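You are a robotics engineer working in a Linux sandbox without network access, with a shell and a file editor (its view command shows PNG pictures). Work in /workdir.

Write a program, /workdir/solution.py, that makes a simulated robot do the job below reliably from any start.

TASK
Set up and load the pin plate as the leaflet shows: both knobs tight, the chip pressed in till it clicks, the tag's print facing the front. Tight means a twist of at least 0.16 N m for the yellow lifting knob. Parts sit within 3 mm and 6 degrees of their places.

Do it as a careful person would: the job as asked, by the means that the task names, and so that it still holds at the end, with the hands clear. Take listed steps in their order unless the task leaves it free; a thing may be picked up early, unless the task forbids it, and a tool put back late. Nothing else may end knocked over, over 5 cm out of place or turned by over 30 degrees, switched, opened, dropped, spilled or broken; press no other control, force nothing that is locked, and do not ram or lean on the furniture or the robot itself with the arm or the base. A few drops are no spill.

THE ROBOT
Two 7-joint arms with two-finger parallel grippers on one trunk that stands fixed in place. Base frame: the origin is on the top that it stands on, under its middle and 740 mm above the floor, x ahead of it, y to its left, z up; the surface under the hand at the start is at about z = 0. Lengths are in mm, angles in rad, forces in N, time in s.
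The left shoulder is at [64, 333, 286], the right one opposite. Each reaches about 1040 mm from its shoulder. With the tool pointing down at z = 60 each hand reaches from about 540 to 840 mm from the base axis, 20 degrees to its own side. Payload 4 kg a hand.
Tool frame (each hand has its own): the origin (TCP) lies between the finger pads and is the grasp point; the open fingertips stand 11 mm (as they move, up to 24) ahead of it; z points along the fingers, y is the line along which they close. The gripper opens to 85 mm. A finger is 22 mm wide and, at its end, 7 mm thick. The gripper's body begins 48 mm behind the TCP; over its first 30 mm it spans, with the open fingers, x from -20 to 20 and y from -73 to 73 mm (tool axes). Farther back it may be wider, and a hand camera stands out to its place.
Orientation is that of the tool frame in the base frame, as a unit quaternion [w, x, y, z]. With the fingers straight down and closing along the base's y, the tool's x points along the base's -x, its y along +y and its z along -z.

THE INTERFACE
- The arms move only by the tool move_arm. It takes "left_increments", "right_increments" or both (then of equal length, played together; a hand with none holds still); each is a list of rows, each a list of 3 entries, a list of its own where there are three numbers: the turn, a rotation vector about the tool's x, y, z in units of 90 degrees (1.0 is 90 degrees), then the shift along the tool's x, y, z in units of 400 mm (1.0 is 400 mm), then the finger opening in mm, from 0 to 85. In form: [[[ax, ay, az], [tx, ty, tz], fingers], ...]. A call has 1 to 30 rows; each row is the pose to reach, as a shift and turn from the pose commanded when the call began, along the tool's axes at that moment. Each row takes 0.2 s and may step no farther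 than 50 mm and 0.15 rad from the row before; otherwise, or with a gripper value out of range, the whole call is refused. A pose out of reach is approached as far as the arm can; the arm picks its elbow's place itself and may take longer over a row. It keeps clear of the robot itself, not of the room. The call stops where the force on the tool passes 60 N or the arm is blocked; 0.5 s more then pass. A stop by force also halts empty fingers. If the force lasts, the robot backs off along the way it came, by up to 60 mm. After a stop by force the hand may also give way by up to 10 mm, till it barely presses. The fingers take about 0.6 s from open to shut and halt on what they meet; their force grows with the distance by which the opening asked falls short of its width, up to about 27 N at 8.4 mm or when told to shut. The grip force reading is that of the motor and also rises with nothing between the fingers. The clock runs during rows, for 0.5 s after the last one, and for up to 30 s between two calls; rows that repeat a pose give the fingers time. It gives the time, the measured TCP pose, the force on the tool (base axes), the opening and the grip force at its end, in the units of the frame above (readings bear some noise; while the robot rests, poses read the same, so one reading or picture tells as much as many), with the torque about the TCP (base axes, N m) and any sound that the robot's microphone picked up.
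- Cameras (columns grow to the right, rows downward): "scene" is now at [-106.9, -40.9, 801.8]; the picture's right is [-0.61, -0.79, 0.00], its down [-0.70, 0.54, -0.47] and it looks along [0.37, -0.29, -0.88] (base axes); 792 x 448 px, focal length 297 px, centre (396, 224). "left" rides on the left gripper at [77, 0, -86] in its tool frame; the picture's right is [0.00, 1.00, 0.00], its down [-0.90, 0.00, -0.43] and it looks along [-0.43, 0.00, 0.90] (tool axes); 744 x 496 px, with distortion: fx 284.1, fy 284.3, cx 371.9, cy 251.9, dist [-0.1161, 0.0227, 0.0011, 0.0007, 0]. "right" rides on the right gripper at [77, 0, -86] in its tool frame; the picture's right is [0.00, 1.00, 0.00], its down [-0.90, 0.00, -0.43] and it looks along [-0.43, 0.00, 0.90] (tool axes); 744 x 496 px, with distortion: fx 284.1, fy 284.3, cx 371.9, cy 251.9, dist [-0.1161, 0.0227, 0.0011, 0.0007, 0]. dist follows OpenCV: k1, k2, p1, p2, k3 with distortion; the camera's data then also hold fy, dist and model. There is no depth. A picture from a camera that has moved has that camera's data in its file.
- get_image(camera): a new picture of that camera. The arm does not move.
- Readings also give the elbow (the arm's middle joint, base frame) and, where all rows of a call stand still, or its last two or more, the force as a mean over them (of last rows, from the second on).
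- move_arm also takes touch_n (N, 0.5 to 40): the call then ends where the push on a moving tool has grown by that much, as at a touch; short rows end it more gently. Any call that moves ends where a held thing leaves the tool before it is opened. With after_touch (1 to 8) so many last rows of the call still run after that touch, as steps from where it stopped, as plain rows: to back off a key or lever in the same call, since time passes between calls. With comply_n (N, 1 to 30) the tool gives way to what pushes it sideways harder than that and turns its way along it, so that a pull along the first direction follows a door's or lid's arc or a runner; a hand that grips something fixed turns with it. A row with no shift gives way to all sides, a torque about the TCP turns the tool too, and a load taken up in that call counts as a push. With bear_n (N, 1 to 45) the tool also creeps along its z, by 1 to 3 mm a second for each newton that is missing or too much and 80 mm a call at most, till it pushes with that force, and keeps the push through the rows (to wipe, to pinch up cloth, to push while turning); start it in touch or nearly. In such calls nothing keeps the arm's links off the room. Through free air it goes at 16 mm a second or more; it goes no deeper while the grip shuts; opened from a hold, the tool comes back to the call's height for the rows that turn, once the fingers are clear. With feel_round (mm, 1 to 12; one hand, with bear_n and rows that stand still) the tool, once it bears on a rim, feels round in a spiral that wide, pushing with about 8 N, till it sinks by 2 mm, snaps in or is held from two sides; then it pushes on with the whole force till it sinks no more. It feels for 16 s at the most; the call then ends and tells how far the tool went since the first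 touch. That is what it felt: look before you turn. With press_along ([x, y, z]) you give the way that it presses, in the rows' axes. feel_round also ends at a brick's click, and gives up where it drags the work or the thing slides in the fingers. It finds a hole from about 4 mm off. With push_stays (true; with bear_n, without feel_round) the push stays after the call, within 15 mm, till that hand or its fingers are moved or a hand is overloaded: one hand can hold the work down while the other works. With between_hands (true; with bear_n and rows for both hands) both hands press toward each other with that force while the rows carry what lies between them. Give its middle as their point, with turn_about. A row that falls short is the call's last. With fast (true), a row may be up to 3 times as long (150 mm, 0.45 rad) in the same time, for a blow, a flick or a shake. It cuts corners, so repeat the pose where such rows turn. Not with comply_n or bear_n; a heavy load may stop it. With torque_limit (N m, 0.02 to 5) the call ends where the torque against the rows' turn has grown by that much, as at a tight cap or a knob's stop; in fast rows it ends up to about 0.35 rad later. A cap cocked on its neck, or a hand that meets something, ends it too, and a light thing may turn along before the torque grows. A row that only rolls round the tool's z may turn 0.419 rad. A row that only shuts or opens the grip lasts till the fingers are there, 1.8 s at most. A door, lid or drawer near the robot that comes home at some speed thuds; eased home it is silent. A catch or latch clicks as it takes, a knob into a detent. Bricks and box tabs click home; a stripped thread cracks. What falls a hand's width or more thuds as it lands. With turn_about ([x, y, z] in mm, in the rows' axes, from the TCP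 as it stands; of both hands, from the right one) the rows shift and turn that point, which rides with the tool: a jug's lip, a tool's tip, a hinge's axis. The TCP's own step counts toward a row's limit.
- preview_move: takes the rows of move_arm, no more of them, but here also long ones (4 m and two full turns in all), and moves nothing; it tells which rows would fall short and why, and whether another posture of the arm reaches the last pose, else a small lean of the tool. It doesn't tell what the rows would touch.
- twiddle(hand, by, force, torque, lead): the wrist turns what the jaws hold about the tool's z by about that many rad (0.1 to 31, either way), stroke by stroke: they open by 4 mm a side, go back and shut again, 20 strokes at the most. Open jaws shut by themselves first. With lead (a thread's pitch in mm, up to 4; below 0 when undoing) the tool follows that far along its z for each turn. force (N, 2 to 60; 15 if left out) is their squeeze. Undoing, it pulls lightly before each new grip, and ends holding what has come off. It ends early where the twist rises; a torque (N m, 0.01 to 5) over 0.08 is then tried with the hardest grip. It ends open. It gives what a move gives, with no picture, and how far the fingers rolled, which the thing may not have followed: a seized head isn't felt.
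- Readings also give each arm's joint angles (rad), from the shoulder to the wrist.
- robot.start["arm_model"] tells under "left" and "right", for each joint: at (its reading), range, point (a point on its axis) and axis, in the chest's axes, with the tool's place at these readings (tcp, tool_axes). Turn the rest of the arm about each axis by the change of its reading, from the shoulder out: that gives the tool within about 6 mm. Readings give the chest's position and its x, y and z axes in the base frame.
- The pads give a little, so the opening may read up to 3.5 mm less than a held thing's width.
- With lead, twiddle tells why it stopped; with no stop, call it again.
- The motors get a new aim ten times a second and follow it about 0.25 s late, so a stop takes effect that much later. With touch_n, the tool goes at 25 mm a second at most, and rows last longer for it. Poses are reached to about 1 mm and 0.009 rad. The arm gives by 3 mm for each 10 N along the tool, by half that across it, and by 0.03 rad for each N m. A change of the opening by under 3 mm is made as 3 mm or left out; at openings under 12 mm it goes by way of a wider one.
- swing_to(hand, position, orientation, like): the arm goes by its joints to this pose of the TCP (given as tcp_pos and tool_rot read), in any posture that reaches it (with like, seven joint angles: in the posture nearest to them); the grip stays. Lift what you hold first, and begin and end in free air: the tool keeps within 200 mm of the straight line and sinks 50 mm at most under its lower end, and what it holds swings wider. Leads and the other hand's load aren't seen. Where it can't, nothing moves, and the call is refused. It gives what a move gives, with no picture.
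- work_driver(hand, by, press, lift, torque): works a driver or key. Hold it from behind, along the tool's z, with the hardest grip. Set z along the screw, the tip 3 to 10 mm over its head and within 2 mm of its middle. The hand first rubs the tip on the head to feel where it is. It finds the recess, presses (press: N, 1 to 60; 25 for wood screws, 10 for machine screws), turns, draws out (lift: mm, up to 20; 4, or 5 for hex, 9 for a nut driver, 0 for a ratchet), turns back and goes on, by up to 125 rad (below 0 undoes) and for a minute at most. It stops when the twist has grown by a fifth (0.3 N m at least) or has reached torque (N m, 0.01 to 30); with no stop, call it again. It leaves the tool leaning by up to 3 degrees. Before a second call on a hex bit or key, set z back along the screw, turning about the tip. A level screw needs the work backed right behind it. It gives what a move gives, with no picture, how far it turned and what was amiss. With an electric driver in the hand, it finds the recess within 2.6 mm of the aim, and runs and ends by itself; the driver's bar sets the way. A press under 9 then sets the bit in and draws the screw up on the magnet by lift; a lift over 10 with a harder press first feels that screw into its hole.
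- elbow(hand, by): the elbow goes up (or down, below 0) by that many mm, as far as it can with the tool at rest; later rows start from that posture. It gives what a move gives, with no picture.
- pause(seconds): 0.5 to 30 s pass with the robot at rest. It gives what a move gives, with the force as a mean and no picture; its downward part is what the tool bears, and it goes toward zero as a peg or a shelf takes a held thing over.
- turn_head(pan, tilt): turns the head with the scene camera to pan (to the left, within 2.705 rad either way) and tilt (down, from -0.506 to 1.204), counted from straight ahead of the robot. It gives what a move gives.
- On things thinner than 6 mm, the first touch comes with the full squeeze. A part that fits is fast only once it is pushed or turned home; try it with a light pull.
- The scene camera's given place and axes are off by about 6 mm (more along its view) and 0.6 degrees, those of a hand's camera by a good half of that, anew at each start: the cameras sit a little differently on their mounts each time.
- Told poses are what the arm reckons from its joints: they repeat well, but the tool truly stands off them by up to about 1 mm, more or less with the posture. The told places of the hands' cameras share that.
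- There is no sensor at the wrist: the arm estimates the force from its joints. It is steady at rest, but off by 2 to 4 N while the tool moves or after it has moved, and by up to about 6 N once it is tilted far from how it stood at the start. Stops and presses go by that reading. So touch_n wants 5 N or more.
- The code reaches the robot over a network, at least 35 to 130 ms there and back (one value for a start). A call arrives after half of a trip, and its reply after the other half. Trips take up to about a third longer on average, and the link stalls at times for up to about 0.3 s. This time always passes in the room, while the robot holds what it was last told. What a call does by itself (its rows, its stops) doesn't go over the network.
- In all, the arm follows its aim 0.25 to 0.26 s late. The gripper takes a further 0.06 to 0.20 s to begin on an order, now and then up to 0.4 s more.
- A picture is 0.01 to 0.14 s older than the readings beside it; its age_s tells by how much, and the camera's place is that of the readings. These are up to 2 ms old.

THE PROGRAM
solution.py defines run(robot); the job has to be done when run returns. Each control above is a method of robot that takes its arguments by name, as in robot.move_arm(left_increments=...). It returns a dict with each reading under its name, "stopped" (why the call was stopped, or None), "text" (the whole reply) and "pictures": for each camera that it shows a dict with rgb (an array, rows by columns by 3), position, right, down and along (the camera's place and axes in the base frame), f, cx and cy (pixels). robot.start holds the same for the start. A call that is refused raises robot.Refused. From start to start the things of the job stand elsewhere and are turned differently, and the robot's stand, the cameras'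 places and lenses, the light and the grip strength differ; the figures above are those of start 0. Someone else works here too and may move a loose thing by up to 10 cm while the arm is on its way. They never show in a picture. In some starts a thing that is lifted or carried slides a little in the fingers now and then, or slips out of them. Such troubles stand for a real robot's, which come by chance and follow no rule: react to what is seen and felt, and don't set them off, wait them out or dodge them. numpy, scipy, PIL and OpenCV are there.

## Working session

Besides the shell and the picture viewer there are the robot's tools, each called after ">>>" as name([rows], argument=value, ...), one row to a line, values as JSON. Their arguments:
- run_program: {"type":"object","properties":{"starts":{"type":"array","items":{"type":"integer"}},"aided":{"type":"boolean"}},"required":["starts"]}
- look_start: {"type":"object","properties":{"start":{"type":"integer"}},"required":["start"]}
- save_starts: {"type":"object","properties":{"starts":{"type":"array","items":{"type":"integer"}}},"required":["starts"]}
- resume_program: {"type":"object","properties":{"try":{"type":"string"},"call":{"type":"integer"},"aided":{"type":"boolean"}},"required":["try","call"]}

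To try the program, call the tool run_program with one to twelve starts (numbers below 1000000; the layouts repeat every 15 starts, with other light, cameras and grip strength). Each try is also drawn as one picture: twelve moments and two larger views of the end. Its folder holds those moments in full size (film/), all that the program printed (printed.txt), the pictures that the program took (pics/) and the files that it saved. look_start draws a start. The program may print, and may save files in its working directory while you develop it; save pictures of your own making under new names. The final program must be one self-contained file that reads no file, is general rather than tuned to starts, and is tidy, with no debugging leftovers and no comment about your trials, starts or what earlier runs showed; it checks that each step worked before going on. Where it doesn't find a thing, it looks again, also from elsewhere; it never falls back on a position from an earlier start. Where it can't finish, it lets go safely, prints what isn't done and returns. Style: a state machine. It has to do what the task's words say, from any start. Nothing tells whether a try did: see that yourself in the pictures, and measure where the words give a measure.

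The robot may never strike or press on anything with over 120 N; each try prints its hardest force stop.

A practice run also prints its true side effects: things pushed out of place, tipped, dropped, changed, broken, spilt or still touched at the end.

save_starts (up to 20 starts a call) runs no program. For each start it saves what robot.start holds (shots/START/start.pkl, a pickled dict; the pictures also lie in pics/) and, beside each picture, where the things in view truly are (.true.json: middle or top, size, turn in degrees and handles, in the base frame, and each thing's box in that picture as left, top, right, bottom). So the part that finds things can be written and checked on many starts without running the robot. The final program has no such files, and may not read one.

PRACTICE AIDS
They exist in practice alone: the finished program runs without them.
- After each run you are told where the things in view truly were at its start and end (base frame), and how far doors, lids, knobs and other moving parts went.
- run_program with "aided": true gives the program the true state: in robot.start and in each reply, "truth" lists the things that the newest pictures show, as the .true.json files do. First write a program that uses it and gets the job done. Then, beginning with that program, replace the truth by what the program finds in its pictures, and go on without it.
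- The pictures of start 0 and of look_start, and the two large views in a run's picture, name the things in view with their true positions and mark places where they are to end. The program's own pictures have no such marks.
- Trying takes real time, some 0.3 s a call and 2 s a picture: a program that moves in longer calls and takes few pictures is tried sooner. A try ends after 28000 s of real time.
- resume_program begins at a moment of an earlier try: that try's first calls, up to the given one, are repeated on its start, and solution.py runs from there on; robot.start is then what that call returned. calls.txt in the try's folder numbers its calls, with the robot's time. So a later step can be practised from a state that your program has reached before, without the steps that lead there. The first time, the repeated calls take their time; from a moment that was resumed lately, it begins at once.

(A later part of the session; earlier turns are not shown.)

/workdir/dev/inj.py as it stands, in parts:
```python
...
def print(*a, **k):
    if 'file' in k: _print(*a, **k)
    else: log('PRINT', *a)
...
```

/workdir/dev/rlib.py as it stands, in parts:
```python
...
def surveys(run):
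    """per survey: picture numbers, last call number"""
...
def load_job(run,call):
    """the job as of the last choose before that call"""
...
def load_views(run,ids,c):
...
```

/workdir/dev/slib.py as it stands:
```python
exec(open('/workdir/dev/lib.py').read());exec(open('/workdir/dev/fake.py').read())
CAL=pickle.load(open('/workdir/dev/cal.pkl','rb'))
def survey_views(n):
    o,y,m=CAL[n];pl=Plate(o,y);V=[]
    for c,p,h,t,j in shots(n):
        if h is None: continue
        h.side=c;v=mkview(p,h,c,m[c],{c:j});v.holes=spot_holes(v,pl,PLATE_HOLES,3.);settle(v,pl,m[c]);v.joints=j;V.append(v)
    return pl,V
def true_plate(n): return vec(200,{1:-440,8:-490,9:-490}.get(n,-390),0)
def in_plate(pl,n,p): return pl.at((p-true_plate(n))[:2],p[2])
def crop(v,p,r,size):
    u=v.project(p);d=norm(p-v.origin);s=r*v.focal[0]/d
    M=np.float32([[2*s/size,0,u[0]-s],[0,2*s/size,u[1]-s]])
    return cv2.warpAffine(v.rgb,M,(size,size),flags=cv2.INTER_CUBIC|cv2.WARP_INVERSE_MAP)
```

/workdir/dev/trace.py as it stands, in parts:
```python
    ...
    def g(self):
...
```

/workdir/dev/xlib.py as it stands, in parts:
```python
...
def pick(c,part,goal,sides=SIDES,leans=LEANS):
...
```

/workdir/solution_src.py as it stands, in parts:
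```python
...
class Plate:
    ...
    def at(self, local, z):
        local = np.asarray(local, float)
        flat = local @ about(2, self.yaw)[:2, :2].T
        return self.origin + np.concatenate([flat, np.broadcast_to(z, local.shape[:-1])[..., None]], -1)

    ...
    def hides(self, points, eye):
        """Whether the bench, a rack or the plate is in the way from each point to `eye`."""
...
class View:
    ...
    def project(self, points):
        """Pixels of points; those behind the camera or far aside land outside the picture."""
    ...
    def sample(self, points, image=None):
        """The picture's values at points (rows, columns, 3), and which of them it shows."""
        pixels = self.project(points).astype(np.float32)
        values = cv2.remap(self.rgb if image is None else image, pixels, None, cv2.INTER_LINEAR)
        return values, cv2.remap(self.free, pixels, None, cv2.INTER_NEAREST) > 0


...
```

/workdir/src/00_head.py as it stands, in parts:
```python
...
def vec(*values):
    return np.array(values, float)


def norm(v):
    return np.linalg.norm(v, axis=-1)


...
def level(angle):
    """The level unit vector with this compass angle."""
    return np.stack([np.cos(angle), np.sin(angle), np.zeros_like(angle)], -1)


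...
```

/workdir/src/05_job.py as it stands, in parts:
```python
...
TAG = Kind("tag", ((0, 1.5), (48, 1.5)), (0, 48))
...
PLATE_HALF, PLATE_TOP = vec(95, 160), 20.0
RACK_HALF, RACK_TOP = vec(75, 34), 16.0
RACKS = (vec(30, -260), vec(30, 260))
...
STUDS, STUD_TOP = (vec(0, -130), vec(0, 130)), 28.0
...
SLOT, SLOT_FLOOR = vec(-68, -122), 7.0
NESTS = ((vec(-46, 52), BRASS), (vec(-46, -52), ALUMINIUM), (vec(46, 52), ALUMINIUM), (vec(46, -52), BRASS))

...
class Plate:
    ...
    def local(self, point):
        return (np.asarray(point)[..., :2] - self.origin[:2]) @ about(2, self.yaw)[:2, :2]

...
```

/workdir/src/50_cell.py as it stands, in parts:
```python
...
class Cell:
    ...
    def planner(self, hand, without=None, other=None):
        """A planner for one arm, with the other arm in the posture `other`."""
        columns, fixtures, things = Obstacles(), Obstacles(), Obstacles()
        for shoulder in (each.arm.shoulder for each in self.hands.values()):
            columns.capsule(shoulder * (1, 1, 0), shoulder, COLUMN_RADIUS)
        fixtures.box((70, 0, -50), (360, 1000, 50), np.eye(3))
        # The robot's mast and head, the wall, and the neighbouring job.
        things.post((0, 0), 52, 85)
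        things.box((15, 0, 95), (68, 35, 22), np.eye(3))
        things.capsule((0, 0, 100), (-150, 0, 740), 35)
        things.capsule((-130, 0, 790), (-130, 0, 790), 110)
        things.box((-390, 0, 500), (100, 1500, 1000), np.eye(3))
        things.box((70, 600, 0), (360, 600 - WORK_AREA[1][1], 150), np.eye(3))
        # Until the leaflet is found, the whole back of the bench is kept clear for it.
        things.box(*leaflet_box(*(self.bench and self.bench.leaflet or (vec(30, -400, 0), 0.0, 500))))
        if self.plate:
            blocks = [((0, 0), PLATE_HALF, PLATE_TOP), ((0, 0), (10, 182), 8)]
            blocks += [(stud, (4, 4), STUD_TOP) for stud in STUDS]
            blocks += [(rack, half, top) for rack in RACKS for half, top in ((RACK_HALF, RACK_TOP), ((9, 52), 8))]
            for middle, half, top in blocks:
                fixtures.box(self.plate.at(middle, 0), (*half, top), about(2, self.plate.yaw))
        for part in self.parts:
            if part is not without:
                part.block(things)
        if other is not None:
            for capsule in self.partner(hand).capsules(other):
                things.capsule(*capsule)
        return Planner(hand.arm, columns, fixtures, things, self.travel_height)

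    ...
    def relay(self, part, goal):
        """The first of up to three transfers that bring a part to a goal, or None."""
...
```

```bash
cd /workdir; grep -A10 "^DRAG" runs/030_start48/log.txt | cut -c1-200; cat dev/t51.py; tail -30 runs/030_start48/log.txt | cut -c1-200
```

```text
DRAG
    77 t201 swing l   pos [405.5 413.2 334.4] F [ 0.6 -0.7  1.7] T [ 0.09  0.16 -0.18] op 85.1 gf 0.0 q [ 1.75 -0.43  1.56  1.68  0.43  1.47  2.73]  
    78 t203 move_ r 2  pos [ 133.7 -693.8  333.9] F [-1.5  0.4 -0.1] T [-0.07 -0.22 -0.01] op 0.0 gf 32.6 q   
    79 t206 swing r   pos [ 195.7 -573.   106.6] F [-0.8 -0.2  1.6] T [ 0.03 -0.18  0.14] op 0.0 gf 32.5 q [-1.1   0.34 -0.01  2.25 -0.03  0.64 -0.2 ]  
    80 t206 picture 24 right truth [('nest pin', [214.0, -632.0, 25.0], 0, 90.0)]
  bias [0. 0. 0.] at [ 198.04 -581.95    6.64]
    81 t206 move_ r 1  pos [ 195.8 -573.5  106.9] F [-0.7 -0.5  1.7] T [ 0.04 -0.16  0.13] op 0.0 gf 32.9 q   
    82 t211 move_ r 19 {'touch_n': 6} pos [ 195.3 -573.4   35.1] F [-0.7 -0.4  3.2] T [ 0.01 -0.18 -0.02] op 0.0 gf 33.0 q [-1.1   0.55 -0.01  2.32 -0.04  0.36 -0.18] stopped in row 19 (right hand): t
    83 t212 move_ r 1  pos [ 195.3 -573.5   34.6] F [-1.7  0.   8.9] T [ 0.15 -0.23  0.03] op 0.0 gf 32.7 q   
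    84 t215 move_ r 14  pos [ 141.3 -587.5   31.2] F [-0.7 -1.3  0.7] T [ 0.19 -0.04 -0.08] op 0.0 gf 33.0 q   
    85 t216 move_ r 3  pos [ 141.7 -588.2   51.1] F [-1.7 -0.4 -1.5] T [ 0.15 -0.08 -0.06] op 0.0 gf 33.2 q   
--
DRAG
    117 t325 swing l   pos [405.9 413.5 334.1] F [ 0.4 -1.   2.6] T [ 0.26 -0.05 -0.08] op 85.1 gf 0.1 q [ 1.76 -0.43  1.56  1.68  0.44  1.48  2.72]  
    118 t327 move_ r 2  pos [ 133.6 -694.   334. ] F [-0.8  0.6 -2.3] T [-0.17  0.01 -0.04] op 0.0 gf 33.2 q   
    119 t330 swing r   pos [ 192.3 -574.7  106.3] F [-0.4 -2.   1.1] T [ 0.26 -0.21  0.18] op 0.0 gf 32.8 q [-1.09  0.34  0.01  2.25 -0.03  0.63 -0.18]  
    120 t330 picture 38 right truth [('nest pin', [214.0, -632.0, 25.0], 0, 90.0)]
  bias [0. 0. 0.] at [ 194.92 -583.49    6.64]
    121 t331 move_ r 1  pos [ 192.3 -575.   106.5] F [-0.4 -2.   1. ] T [ 0.25 -0.19  0.18] op 0.0 gf 32.7 q   
    122 t336 move_ r 19 {'touch_n': 6} pos [ 192.3 -575.1   34.6] F [-1.   0.8  2.2] T [-0.24 -0.09  0.02] op 0.0 gf 32.9 q [-1.09  0.55  0.01  2.32 -0.06  0.36 -0.16] stopped in row 19 (right hand): 
    123 t336 move_ r 1  pos [ 192.6 -575.    33.9] F [-1.1  1.5 10.1] T [-0.21 -0.06  0.02] op 0.0 gf 33.0 q   
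    124 t339 move_ r 11  pos [ 152.1 -564.1   31. ] F [ 0.2  0.2 -1.5] T [0.   0.14 0.08] op 0.0 gf 32.8 q   
    125 t340 move_ r 3  pos [ 151.8 -563.9   50.9] F [-0.1  0.9 -0.9] T [-0.15 -0.03 -0.04] op 0.0 gf 33.3 q   
--
DRAG
    157 t449 swing l   pos [406.  413.5 333.9] F [-1.7 -0.6  1.3] T [-0.02 -0.1  -0.13] op 85.1 gf 0.0 q [ 1.75 -0.43  1.56  1.68  0.43  1.47  2.72]  
    158 t451 move_ r 2  pos [ 133.5 -694.2  334.1] F [ 1.7 -0.6 -1.1] T [-0.02  0.24 -0.01] op 0.0 gf 30.5 q   
    159 t454 swing r   pos [ 190.1 -573.9  106.4] F [-1.1 -1.8  1.4] T [ 0.17 -0.24 -0.13] op 0.0 gf 31.1 q [-1.14  0.34 -0.05  2.26  0.    0.63 -0.21]  
    160 t454 picture 52 right truth [('nest pin', [214.0, -632.0, 25.0], 0, 90.0)]
  bias [ 0.  0. -0.] at [ 192.38 -582.99    6.64]
    161 t455 move_ r 1  pos [ 190.1 -574.2  106.8] F [-1.3 -1.7  1.3] T [ 0.17 -0.25 -0.14] op 0.0 gf 30.5 q   
    162 t460 move_ r 19 {'touch_n': 6} pos [ 190.4 -574.2   34.3] F [-0.7  1.3  2.5] T [-0.29 -0.02 -0.03] op 0.0 gf 30.7 q [-1.12  0.55 -0.03  2.33  0.    0.35 -0.21] stopped in row 19 (right hand): 
    163 t460 move_ r 1  pos [ 190.4 -574.    33.8] F [-0.5  1.3  8.6] T [-0.05  0.09 -0.05] op 0.0 gf 30.2 q   
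    164 t465 move_ r 21  pos [ 112.9 -595.1   30.3] F [ 1.1 -0.7  0.7] T [0.05 0.08 0.1 ] op 0.0 gf 30.6 q   
    165 t466 move_ r 3  pos [ 113.2 -595.4   50.6] F [-1.7 -0.7 -1. ] T [ 0.12 -0.27  0.09] op 0.0 gf 30.4 q   
exec(open('/workdir/dev/rlib.py').read())
import sys
run=sys.argv[1];p=vec(*map(float,sys.argv[2].split(',')));k=int(sys.argv[3])
ids,call=surveys(run)[k]
J=load_job(run,call);c=J.cell
V,T=load_views(run,ids,c)
print(ids,[o for o in T if norm(vec(*o['centre'])-p)<10])
ims=[]
for v in V:
    u=v.project(p)
    if 0<u[0]<744 and 0<u[1]<496:
        im=crop(v,p,50,300).clip(0,255).astype(np.uint8).copy();cv2.putText(im,'%.0f %s'%(norm(v.origin-p),v.sample(p[None,None])[1][0,0]),(3,15),0,.5,(255,0,0));ims.append(im)
while len(ims)%5: ims.append(np.zeros((300,300,3),np.uint8))
cv2.imwrite('/workdir/pics/'+sys.argv[4],np.vstack([np.hstack(ims[i:i+5]) for i in range(0,len(ims),5)])[...,::-1])
    173 t482 picture 55 right truth []
    174 t485 swing r   pos [ 271.7 -275.4  258.4] F [-1.9 -1.5  0.5] T [ 0.19 -0.34  0.15] op 85.1 gf 0.1 q [ 0.2  -0.02 -0.1   2.06  0.04  1.27  0.21]  
    175 t485 picture 56 right truth []
    176 t488 swing r   pos [ 271.4 -411.   178.3] F [-1.5  0.9  3. ] T [-0.31 -0.12  0.16] op 85.1 gf 0.1 q [-0.46  0.12  0.    2.22 -0.08  0.96 -0.35]  
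    177 t488 picture 57 right truth []
    178 t491 swing r   pos [ 230.6 -650.7  304.1] F [-1.1  0.3 -1.1] T [-0.09 -0.21 -0.03] op 85.1 gf 0.0 q [-1.05  0.15  0.04  1.71 -0.    1.29  0.39]  
    179 t491 picture 58 right truth []
    180 t495 swing r   pos [ 122.1 -608.3  134.3] F [1.9 0.2 0.1] T [-0.07  0.27  0.07] op 85.1 gf 0.1 q [-1.35  0.23  0.01  2.27 -0.    0.65  1.53]  
    181 t495 picture 59 right truth []
    182 t499 swing r   pos [ 112.9 -587.3  134. ] F [-1.6  0.1  1.5] T [-0.03 -0.18 -0.03] op 85.1 gf 0.0 q [-2.1   0.31 -0.87  2.31  0.38  0.67  2.51]  
    183 t499 picture 60 right truth []
    184 t512 swing r   pos [ 103.6 -608.5  134. ] F [ 0.3 -1.4  1.1] T [ 0.06  0.01 -0.06] op 85.1 gf 0.0 q [-1.35  0.23  0.08  2.28 -0.03  0.64 -1.85]  
    185 t512 picture 61 right truth []
    186 t518 swing r   pos [ 126.1 -604.5  134.1] F [-2.3  0.8 -0.4] T [-0.18 -0.28  0.02] op 85.1 gf 0.0 q [-1.36  0.23 -0.02  2.27  0.    0.64 -0.41]  
    187 t518 picture 62 right truth []
    188 t521 swing r   pos [ 133.7 -694.6  334.4] F [ 2.2  0.4 -2. ] T [-0.04  0.41  0.01] op 85.1 gf 0.1 q [-1.35  0.15  0.04  1.6  -0.01  1.39 -0.36]  
    189 t522 move_ l 2  pos [406.  413.5 333.9] F [-1.6 -0.7  1.4] T [-0.02 -0.09 -0.12] op 85.1 gf 0.1 q   
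    190 t524 swing l   pos [369.9 133.9 397.9] F [-0.7  1.3 -0.5] T [-0.21  0.17 -0.34] op 85.1 gf 0.1 q [ 1.62 -0.01  1.02  1.58  0.05  1.42  2.37]  
    191 t526 swing l   pos [198.2 -98.4 287.4] F [ 0.7 -0.1  0.5] T [ 0.09  0.15 -0.32] op 85.1 gf 0.2 q [ 1.56  0.39  0.54  1.49 -0.28  1.36  1.98]  
    192 t526 picture 63 left truth []
    193 t528 swing l   pos [ 262.3 -252.3  192.5] F [ 0.1 -0.1  1.7] T [ 0.04  0.05 -0.42] op 85.1 gf 0.0 q [ 1.05  0.77 -0.04  1.15 -0.35  1.18  1.5 ]  
    194 t528 picture 64 left truth []
    195 t535 swing l   pos [256.5 -15.8 297.7] F [-1.6 -0.9  1.2] T [ 0.1  -0.35 -0.18] op 85.1 gf 0.1 q [ 1.1   0.17  0.04  1.7   0.02  1.18 -0.38]  
    196 t535 picture 65 left truth []
  sighting chip [ 265.89 -261.31   22.31] score 0.30 [ 0.05 -0.03 -1.84] 
  plate Plate(origin=array([ 199.74, -389.23,   -0.19]), yaw=np.float64(-0.0011748061766803034)) {'right': array([-2.22,  1.3 ,  6.06,  0.  ,  0.  ,  0.  ]), 'left': array([ 2.88,  2.64, -6.  , -0.  ,
  parts [('tag', [192, -583, 7], 0), ('pin', [213, -667, 25], 1), ('pin', [213, -631, 25], 1), ('pin', [249, -667, 25], 1), ('pin', [249, -631, 25], 1), ('pin', [285, -667, 25], 1), ('pin', [285, -631
  done [0, 0, 0, 0, 0, 0, 0, 0, 0, 0, 0, 0, 0, 0, 0, 0, 0, 0, 0, 0] cpu 8.1
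  TRUE green order tag [193.0, -584.0, 7.0] tilt 82 yaw 115.0 found 1.7 [ 0.41 -0.9  -0.12]
CHOOSE
```

```bash
cd /workdir; OPENBLAS_NUM_THREADS=1 python3 dev/t51.py 030_start48 198,-582,7 1 g1.png
```

```text
[11, 12, 13, 14, 15, 16, 17, 18, 19, 20, 21, 22, 23] [{'name': 'green order tag', 'centre': [199.0, -582.0, 8.0], 'size': [50.0, 3.0, 48.0], 'yaw': 111.0, 'tilt': 83, 'foot_top_z': [0.0, 16.0]}]
```

View /workdir/pics/g1.png

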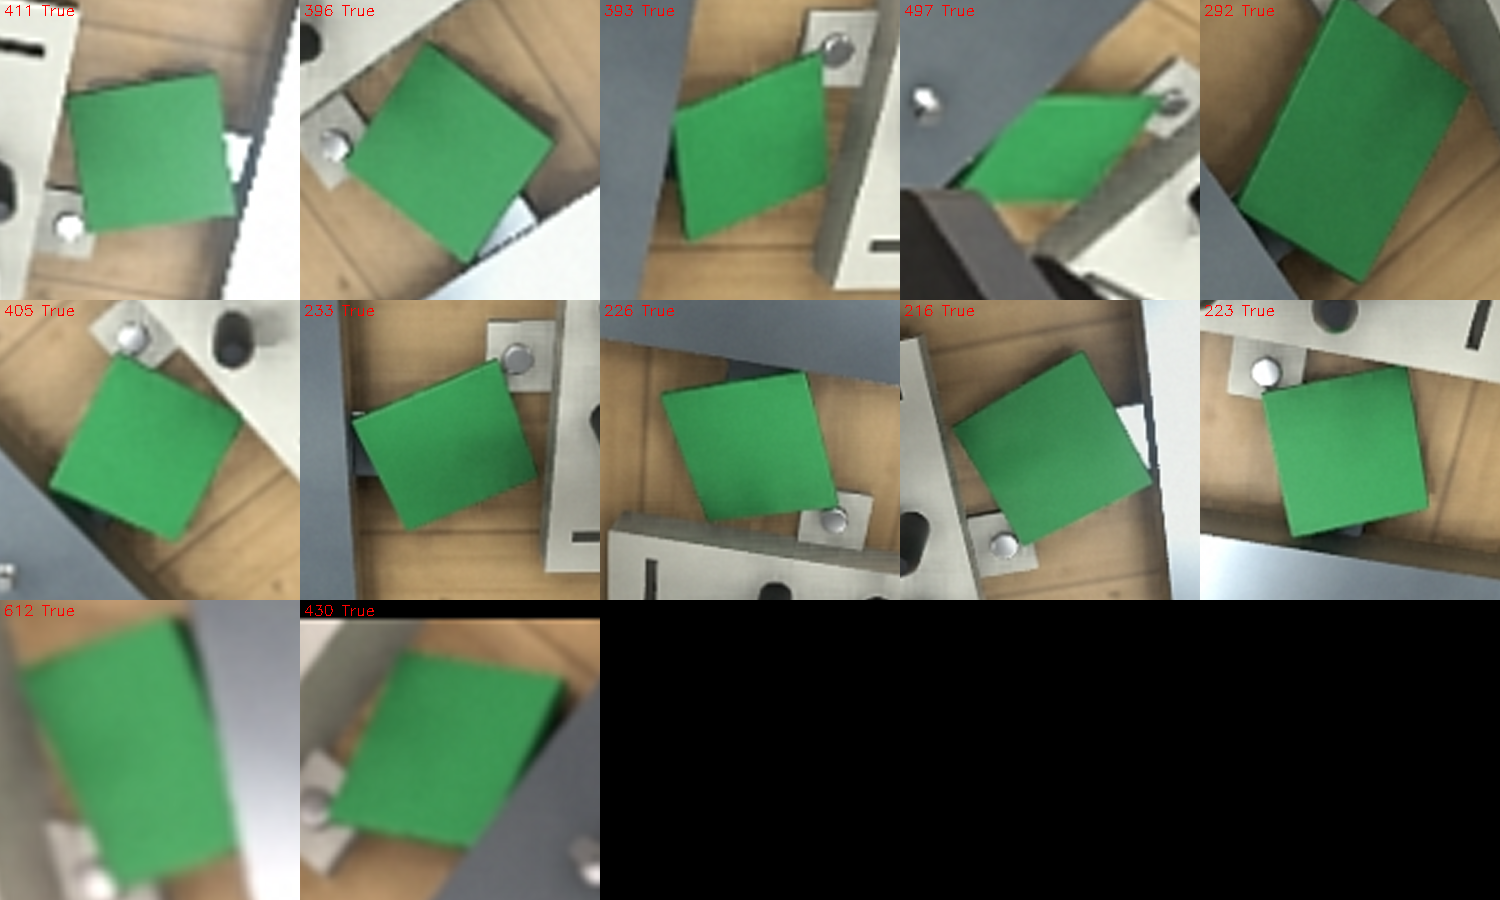

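```bash
cd /workdir; grep -c "^DRAG" runs/*/log.txt | grep -v ":0"; for f in $(grep -l "^DRAG" runs/*/log.txt); do echo == $f; grep -E "^(DRAG|  TRUE (green|nest|yellow|blue|brass|alu)|FETCH)" $f | grep -B2 -A2 "^DRAG" | cut -c1-130 | head -14; done
```

```text
runs/027_start45/log.txt:2
runs/028_start58/log.txt:8
runs/028_start69/log.txt:1
runs/029_start48/log.txt:8
runs/030_start48/log.txt:3
== runs/027_start45/log.txt
  TRUE nest pin [164.0, -219.0, 6.0] tilt 90 yaw 93.0 found 1.1 [-1.   -0.05  0.  ]
  TRUE blue data chip [106.0, -133.0, 10.0] tilt 180 yaw -167.0 found 0.9 [0. 0. 1.]
DRAG
  TRUE nest pin [129.0, -212.0, 6.0] tilt 90 yaw 92.0 found 1.1 [-1.   -0.04  0.  ]
  TRUE blue data chip [106.0, -133.0, 10.0] tilt 180 yaw -167.0 found 0.7 [0. 0. 1.]
--
  TRUE nest pin [162.0, -221.0, 6.0] tilt 90 yaw 95.0 found 1.6 [1.  0.1 0. ]
  TRUE blue data chip [106.0, -133.0, 10.0] tilt 180 yaw -167.0 found 0.9 [0. 0. 1.]
DRAG
  TRUE nest pin [141.0, -216.0, 6.0] tilt 90 yaw 95.0 found 1.6 [1.   0.09 0.  ]
  TRUE blue data chip [106.0, -133.0, 10.0] tilt 180 yaw -167.0 found 0.8 [0. 0. 1.]
== runs/028_start58/log.txt
FETCH tag [ 137.2 -538.7   43.6]->[ 131.7 -512.7   30.6] right c1.8 open15 pick(l-34 h-90) place(l-34 h-90) foot[19. -0. 38.]
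  TRUE green order tag [89.0, -479.0, 13.0] tilt 119 yaw 90.0 MISSED 12.2 [-1.    0.01  0.  ]
DRAG
  TRUE green order tag [89.0, -479.0, 13.0] tilt 119 yaw 90.0 MISSED 12.0 [-1. -0.  0.]
DRAG
  TRUE green order tag [89.0, -479.0, 13.0] tilt 119 yaw 90.0 MISSED 12.0 [-1.   -0.03  0.  ]
DRAG
  TRUE green order tag [89.0, -479.0, 13.0] tilt 119 yaw 90.0 MISSED 12.0 [-1.   -0.01  0.  ]
DRAG
  TRUE green order tag [89.0, -479.0, 13.0] tilt 119 yaw 90.0 MISSED 12.0 [-1.   -0.02  0.  ]
DRAG
  TRUE green order tag [89.0, -479.0, 13.0] tilt 119 yaw 90.0 MISSED 12.2 [-1.    0.03  0.  ]
DRAG
  TRUE green order tag [89.0, -479.0, 13.0] tilt 119 yaw 90.0 MISSED 12.1 [-1.    0.02  0.  ]
== runs/028_start69/log.txt
FETCH tag [ 170.  -748.4   27. ]->[ 132.1 -610.7   31. ] right c1.4 open15 pick(l0 h90) place(l0 h90) foot[ 0. -0. 40.]
  TRUE green order tag [198.0, -683.0, 8.0] tilt 82 yaw -157.0 MISSED 6.5 [-0.4   0.92 -0.  ]
DRAG
FETCH tag [ 208.7 -681.3    8.2]L->[ 252.  -124.     1.5] RELAY lying right c3.6 open62 pick(l-33 h-65) place(l-22 h0) foot[-15.  
  TRUE green order tag [336.0, -533.0, 2.0] tilt 90 yaw 100.0 found 2.1 [-0.99 -0.17  0.  ]
== runs/029_start48/log.txt
  TRUE green order tag [182.0, -198.0, 7.0] tilt 90 yaw 161.0 found 1.8 [-0.33 -0.94  0.01]
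  TRUE blue data chip [308.0, -333.0, 10.0] tilt 180 yaw -157.0 found 1.2 [0. 0. 1.]
DRAG
  TRUE green order tag [182.0, -198.0, 7.0] tilt 90 yaw 161.0 found 1.9 [-0.33 -0.94  0.01]
  TRUE blue data chip [308.0, -333.0, 10.0] tilt 180 yaw -157.0 found 1.3 [0. 0. 1.]
DRAG
  TRUE green order tag [181.0, -198.0, 7.0] tilt 90 yaw 161.0 found 1.7 [-0.33 -0.94  0.01]
  TRUE blue data chip [308.0, -333.0, 10.0] tilt 180 yaw -157.0 found 1.3 [0. 0. 1.]
DRAG
  TRUE green order tag [181.0, -198.0, 7.0] tilt 90 yaw 161.0 found 1.7 [-0.33 -0.94  0.01]
  TRUE blue data chip [308.0, -333.0, 10.0] tilt 180 yaw -157.0 found 1.3 [0. 0. 1.]
DRAG
  TRUE green order tag [181.0, -198.0, 7.0] tilt 90 yaw 161.0 found 1.7 [-0.33 -0.94  0.01]
  TRUE blue data chip [308.0, -333.0, 10.0] tilt 180 yaw -157.0 found 1.3 [0. 0. 1.]
== runs/030_start48/log.txt
FETCH tag [ 169.4 -649.2   26.8]->[ 222.1 -578.7   33.3] RELAY lying right c3.5 open62 pick(l45 h-0) place(l-45 h40) foot[-12.  -0
  TRUE green order tag [199.0, -582.0, 8.0] tilt 83 yaw 111.0 found 1.7 [ 0.36 -0.93 -0.12]
DRAG
  TRUE green order tag [196.0, -584.0, 7.0] tilt 84 yaw 112.0 found 1.2 [ 0.39 -0.91 -0.12]
DRAG
  TRUE green order tag [194.0, -584.0, 7.0] tilt 84 yaw 115.0 found 1.9 [ 0.43 -0.89 -0.12]
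DRAG
  TRUE green order tag [193.0, -584.0, 7.0] tilt 82 yaw 115.0 found 1.7 [ 0.41 -0.9  -0.12]
```

```bash
cd /workdir; cat dev/rlib.py; cat dev/t40.py; OPENBLAS_NUM_THREADS=1 python3 dev/t51.py 030_start48 215,-195,4 1 g1.png
```

```text
exec(open('/workdir/dev/lib.py').read())
import re
BYNAME={k.name:k for k in KINDS}
NAMES={'nest pin':PIN,'green order tag':TAG,'blue data chip':CHIP,'yellow lifting knob':KNOB,'brass billet':BRASS,'aluminium billet':ALUMINIUM}
def surveys(run):
    """per survey: picture numbers, last call number"""
    out=[];on=False
    for l in open('/workdir/runs/%s/log.txt'%run):
        if l.startswith('SURVEY'): out.append([[],0]);on=True
        elif l[0]!=' ' : on=False
        elif on:
            m=re.match(r'\s+(\d+) t\d+ picture (\d+)',l)
            if m: out[-1][0].append(int(m[2]));out[-1][1]=int(m[1])
    return out
def load_job(run,call):
    """the job as of the last choose before that call"""
    st=pickle.load(open('/workdir/shots/0/start.pkl','rb'))
    J=Job(types.SimpleNamespace(start=st));c=J.cell
    fs=sorted(glob.glob('/workdir/runs/%s/state*.pkl'%run));prev=[f for f in fs if int(f[-8:-4])<call]
    s=pickle.load(open(prev[-1] if prev else fs[0],'rb'))
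    c.plate=Plate(*s['plate']);c.mounts=s['mounts'];c.bench=Bench.__new__(Bench);c.bench.__dict__.update(s['bench'])
    if prev:
        c.parts=[Part(BYNAME[k],f,m) for k,f,m in s['parts']];G=leaflet_goals(c.plate)
        for k,f,done,i in s['goals']:
            g=min(G,key=lambda g:norm(g.place.foot-f));g.done=done;g.part=None if i is None else c.parts[i];J.goals.append(g)
    def setq(h,q):
        p,a=h.arm.forward(q);c.readings[h.side+'_joint angles']=q;c.readings[h.side+'_tcp_pos']=p[7]
    for h in c.hands.values(): setq(h,c.parking[h.side]);h.swing=(lambda q,h=h:setq(h,q));h.grip=lambda o:0
    return J
def joints_at(run):
    Q={};out={}
    for l in open('/workdir/runs/%s/log.txt'%run):
        m=re.match(r'\s+\d+ t\d+ \w+ ([lr]) .* q \[([^\]]*)\]',l)
        if m: Q[{'l':'left','r':'right'}[m[1]]]=[float(x) for x in m[2].split()]
        m=re.match(r'\s+(\d+) t\d+ picture (\d+)',l)
        if m: out[int(m[2])]=dict(Q)
    return out
def load_views(run,ids,c):
    V=[];T={};JQ=joints_at(run)
    for i in ids:
        s,p,h,t=pickle.load(open('/workdir/runs/%s/p%03d.pkl'%(run,i),'rb'))
        V.append(c.anchor(mkview(p,h,s,c.mounts[s],JQ[i])))
        t=t or [];t=t['things'] if isinstance(t,dict) else t
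        for o in t:
            if o['name'] in NAMES: T[(o['name'],*o['centre'])]=o
    return V,list(T.values())
def crop(v,p,r,size):
    u=v.project(p);d=norm(p-v.origin);s=r*v.focal[0]/d
    M=np.float32([[2*s/size,0,u[0]-s],[0,2*s/size,u[1]-s]])
    return cv2.warpAffine(v.rgb,M,(size,size),flags=cv2.INTER_CUBIC|cv2.WARP_INVERSE_MAP)
# offline: rescue planning for randomly dropped parts
exec(open('/workdir/dev/slib.py').read())
import os
GAP=os.environ.get('GAP')
def setup(n):
    st=pickle.load(open('/workdir/shots/%d/start.pkl'%n,'rb'))
    J=Job(types.SimpleNamespace(start=st));c=J.cell
    pl,V=survey_views(n);c.plate=pl;c.bench=Bench(V,pl,[vec(0,0,0),vec(60,-330,0)]);c.look_around=lambda s,f:V
    def setq(h,q):
        p,a=h.arm.forward(q);c.readings[h.side+'_joint angles']=q;c.readings[h.side+'_tcp_pos']=p[7]
    for h in c.hands.values(): setq(h,c.parking[h.side]);h.swing=(lambda q,h=h:setq(h,q));h.grip=lambda o:0
    J.survey()
    return J
def test(J,rng,base):
    c=J.cell;c.parts=[Part(k,f.copy(),m.copy()) for k,f,m in base]
    for g in J.goals: g.part=None;g.done=False
    k=rng.integers(12 if GAP else 20)
    for g in J.goals[:k+1]:
        cand=[p for p in J.loose() if p.kind is g.place.kind]
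        p=min(cand,key=lambda p:(p.upright,norm(p.middle-g.place.middle)))
        src=p.middle;p.put(g.place);g.part=p;g.done=True
    g.part=None;g.done=False;kind=p.kind
    for _ in range(300):
        t=rng.choice([0,1,rng.uniform(),rng.uniform()]);xy=src+t*(g.place.middle-src)+rng.normal(0,35,3)
        if GAP: xy=c.plate.at(vec(rng.uniform(-40,70),rng.choice([-1,1])*rng.uniform(165,222)),0)
        lying=rng.uniform()<{PIN:1,TAG:1,KNOB:.3,CHIP:.3}.get(kind,.5)
        h,_=resting(kind,lying)
        fr=about(2,rng.uniform(0,7))@about(1,np.pi*rng.integers(2)*(kind not in BILLETS)-lying*np.pi/2)
        m=vec(*xy[:2],c.plate.floor(xy)+h);q=Part(kind,m-fr[:,2]*kind.length/2,fr)
        pts=m+rng.uniform(-1,1,(6000,3))*35;pts=pts[q.contains(pts)]
        if (c.plate.floor(pts)>pts[:,2]+0.3).any() or any(o.contains(pts).any() for o in c.parts if o is not p): continue
        if any(norm(c.plate.local(pts)-s).min()<4 for s in STUDS): continue
        i,j=((m[:2]-WORK_AREA[0])/MAP_STEP).astype(int)
        if not(0<=i<c.bench.open.shape[0] and 0<=j<c.bench.open.shape[1] and c.bench.open[i,j]): continue
        break
    p.put(q);desc='%2d %-8s %s loc%s z%.0f h%.0f ax%.0f'%(k,kind.name[:8],m[:2].round(),c.plate.local(m).round(),m[2],np.degrees(np.arctan2(q.axis[1],q.axis[0])),q.axis[2])
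    t0=time.process_time();seq=[];J.stuck=[];J.drags=0;J.moves=0
    try:
        while not(any(x.part is p for x in J.goals)) and len(seq)<8:
            J.checked_step=3;s=J.choose()
            if s==J.drag:
                d=J.move;J.drags+=1;ac=(d.shift-p.axis*(p.axis@d.shift))*(p.kind is not TAG);p.put(p.moved(d.shift-ac/2));seq.append('drag %s'%d.shift.round());continue
            if s!=J.fetch: J.goal.done=True;continue
            t=J.move;c.arrive(t.pick,t.opening);c.go(t.pick.hand,t.place.above,np.r_[hand_balls(t.grasp.width),t.grasp.part.balls()],t.part)
            for x in J.goals:
                if x.part is t.part: x.part=None;x.done=False
            t.part.put(t.goal.entry)
            if t.goal.step: t.goal.part=t.part;t.goal.done=True
            seq.append(('' if t.part is p else 'other ')+('goal' if t.goal.step else 'up' if t.goal.place.upright else 'side')+' %.1f'%t.cost)
            if t.part is p and (t.goal.step or t.goal.place.upright): break
            if t.part is not p and t.goal.step: seq.append('SKIPPED');break
    except Setback as e: seq.append('SETBACK '+str(e))
    print(desc,seq,'%.0fs'%(time.process_time()-t0),flush=True)
n,seed,cnt=map(int,sys.argv[1:4])
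J=setup(n);base=[(p.kind,p.foot,p.frame) for p in J.cell.parts]
for i in range(seed,seed+cnt):
    print(i,end=' ');test(J,np.random.default_rng(i),base)
[11, 12, 13, 14, 15, 16, 17, 18, 19, 20, 21, 22, 23] []
```

View /workdir/pics/g1.png

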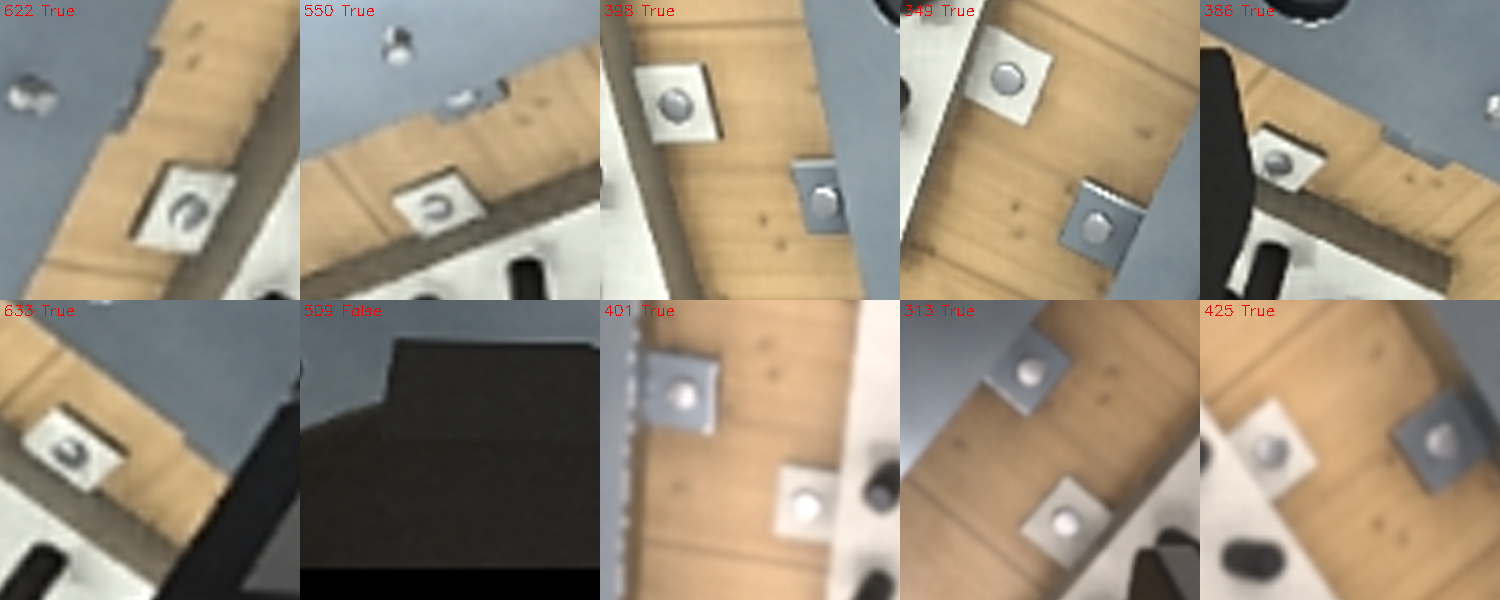

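```bash
cd /workdir; cat > dev/t60.py <<'E'
exec(open('/workdir/dev/rlib.py').read())
run='030_start58'
Vs=[]
for ids,call in surveys(run)[1:]:
    J=load_job(run,call);c=J.cell
    Vs+=load_views(run,ids,c)[0]
pl=c.plate
def lugfit(c0):
    V=[v for v in Vs if norm(v.origin-pl.at(c0,0))<300 and v.sample(pl.at(c0,4)[None,None])[1].all() and not pl.hides(pl.at(c0,3)[None],v.origin)[0]]
    def score(ends):
        t=0;w=0
        for v in V:
            m=ends.mean(1);ok=~pl.hides(m,v.origin)
            px=v.project(m);du,dv=(v.project(ends[:,1])-v.project(ends[:,0])).T;L=np.hypot(du,dv)+1e-6
            e=cv2.remap(v.edges,px[None].astype(np.float32),None,cv2.INTER_LINEAR)[0]
            t+=(ok*(e[:,0]*(dv**2-du**2)/L-e[:,1]*2*du*dv/L)).sum();w+=(L*ok).sum()
        return t/max(w,1)
    best=[]
    for z in np.arange(2,11,.5):
      for r in (3.5,4,4.5,5,5.5,6):
        for dy in np.arange(-4,4.1,1):
            ch=pl.at(c0+vec(0,dy)+r*level(np.linspace(0,2*np.pi,17))[:,:2],z);best.append((score(np.stack([ch[:-1],ch[1:]],1)),z,r,dy))
    print(c0,len(V),'bolt',np.round(sorted(best)[::-1][:4],2).tolist())
    best=[];s=np.sign(c0[1])*(1 if abs(c0[1]) in (171,305) else -1)
    for z in np.arange(0,7,.5):
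      for h in np.arange(8,14.1,.5):
        for dy in np.arange(7,16.1,1):
            P=[vec(-h,0),vec(-h,s*dy),vec(h,s*dy),vec(h,0)]
            ch=pl.at(c0+np.concatenate([np.linspace(a,b,6,endpoint=False) for a,b in zip(P,P[1:])]),z);best.append((score(np.stack([ch[:-1],ch[1:]],1)),z,h,dy))
    print('   lug',np.round(sorted(best)[::-1][:4],2).tolist())
for c0 in [vec(0,171),vec(30,215),vec(30,305),vec(0,-171)]: lugfit(c0)
E
OPENBLAS_NUM_THREADS=1 timeout 550 python3 dev/t60.py
```

```text
[  0. 171.] 12 bolt [[0.62, 8.0, 4.0, 1.0], [0.62, 8.5, 4.0, 1.0], [0.6, 7.5, 4.0, 1.0], [0.6, 9.0, 4.0, 1.0]]
   lug [[0.6, 5.5, 11.5, 10.0], [0.6, 5.0, 11.5, 10.0], [0.59, 6.0, 11.5, 10.0], [0.59, 4.5, 11.5, 10.0]]
[ 30. 215.] 13 bolt [[0.56, 4.5, 5.5, -1.0], [0.55, 5.0, 5.5, -1.0], [0.55, 4.0, 5.5, -1.0], [0.53, 5.5, 5.5, -1.0]]
   lug [[0.77, 3.5, 12.0, 10.0], [0.77, 3.5, 11.5, 10.0], [0.77, 3.0, 12.0, 10.0], [0.76, 4.0, 11.5, 10.0]]
[ 30. 305.] 3 bolt [[0.48, 6.0, 4.5, 2.0], [0.48, 5.0, 6.0, 1.0], [0.47, 7.0, 4.5, 1.0], [0.47, 5.5, 6.0, 1.0]]
   lug [[0.48, 3.5, 12.0, 11.0], [0.47, 4.5, 11.5, 10.0], [0.47, 5.0, 11.5, 10.0], [0.47, 4.0, 12.0, 11.0]]
[   0. -171.] 5 bolt [[0.54, 9.0, 4.5, -1.0], [0.54, 8.5, 4.5, -1.0], [0.53, 9.5, 4.5, -1.0], [0.52, 9.5, 4.5, 0.0]]
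   lug [[0.67, 6.5, 11.5, 10.0], [0.66, 6.5, 11.0, 10.0], [0.65, 6.0, 11.5, 10.0], [0.65, 6.0, 11.0, 10.0]]
```

```bash
cd /workdir; python3 - <<'E'
def sub(f,a,b):
    s=open(f).read(); assert s.count(a)==1,(f,a,s.count(a)); open(f,'w').write(s.replace(a,b))
sub('src/50_cell.py','''            blocks = [((0, 0), PLATE_HALF, PLATE_TOP), ((0, 0), (10, 182), 8)]
            blocks += [(stud, (4, 4), STUD_TOP) for stud in STUDS]
            blocks += [(rack, half, top) for rack in RACKS for half, top in ((RACK_HALF, RACK_TOP), ((9, 52), 8))]
            for middle, half, top in blocks:
''','''            for middle, half, top in BLOCKS:
''')
sub('src/05_job.py','''NESTS = ((vec''','''# What is fixed, as blocks (middle, half size, top): the plate and the racks, each with its lugs and bolts, and the studs.
BLOCKS = [((0, 0), *block) for block in ((PLATE_HALF, PLATE_TOP), ((12, 182), 6), ((4, 176), 9))]
BLOCKS += [(rack, *block) for rack in RACKS for block in ((RACK_HALF, RACK_TOP), ((12, 55), 4), ((5, 51), 6))]
BLOCKS += [(stud, (4, 4), STUD_TOP) for stud in STUDS]
NESTS = ((vec''')
E
dev/build.sh; head -30 dev/lib.py; cat > dev/t61.py <<'E'
exec(open('/workdir/dev/rlib.py').read())
for run,k in (('029_start48',-1),('030_start48',1),('030_start48',-1)):
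    ids,call=surveys(run)[k]
    J=load_job(run,call+1);c=J.cell
    tag=[p for p in c.parts if p.kind is TAG][0];goal=[g for g in J.goals if g.place.kind is TAG][0]
    print(run,tag.middle,c.plate.local(tag.middle),tag.frame[:,0],tag.span)
    t0=time.process_time();t=c.relay(tag,goal);print('  ',t and (t.cost,t.opening,t.grasp.part.foot,t.pick.pos,t.goal.place.middle),time.process_time()-t0)
E
OPENBLAS_NUM_THREADS=1 timeout 550 python3 dev/t61.py
```

```text
2054 solution.py
import glob,pickle,sys,time,types
exec(compile(''.join(open(f).read() for f in sorted(glob.glob('/workdir/src/*.py'))),'/workdir/solution_src.py','exec'))
open('/workdir/solution_src.py','w').write(''.join(open(f).read() for f in sorted(glob.glob('/workdir/src/*.py'))))
np.set_printoptions(precision=2,suppress=True,linewidth=200)
def shots(n):
    return pickle.load(open(glob.glob('/workdir/runs/00[78]_start%d/shots.pkl'%(n+15))[0],'rb'))
def save(f,im): cv2.imwrite('/workdir/pics/'+f,np.clip(im,0,255).astype(np.uint8)[...,::-1] if im.ndim==3 else np.clip(im,0,255).astype(np.uint8))
def tile(ims,cols):
    h=max(i.shape[0] for i in ims);w=max(i.shape[1] for i in ims)
    W=np.zeros((h*((len(ims)+cols-1)//cols),w*cols,3),np.float32)
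    for k,i in enumerate(ims):
        if i.ndim==2: i=np.dstack([i]*3)
        W[k//cols*h:k//cols*h+i.shape[0],k%cols*w:k%cols*w+i.shape[1]]=i
    return W
_ST=pickle.load(open('/workdir/shots/0/start.pkl','rb'));ARMS={s:Arm(_ST,s) for s in SIDES}
def mkview(p,h,side,mount,Q={}):
    hb=hand_balls(h.opening);B=[np.c_[carry(hb,h.pos,h.axes),hb[:,3]]]
    for s,a in ARMS.items():
        B.append([(*a.shoulder[:2],z,50) for z in range(110,320,30)])
        if s in Q: B.append(np.c_[a.balls(np.array(Q[s]))])
    return View(p,side,mount,np.concatenate(B))
029_start48 [ 179.49 -198.18    5.49] [-20.43 191.04] [ 0.21 -0.09 -0.97] [-1.9  12.88]
   None 24.709368038
030_start48 [ 198.04 -581.95    6.64] [  -1.48 -192.72] [ 0.13  0.18 -0.98] [-2.32 15.6 ]
   None 28.202441375
030_start48 [ 191.62 -583.11    6.64] [  -7.89 -193.88] [ 0.12  0.19 -0.98] [-2.32 15.6 ]
   None 25.730082254999992
```

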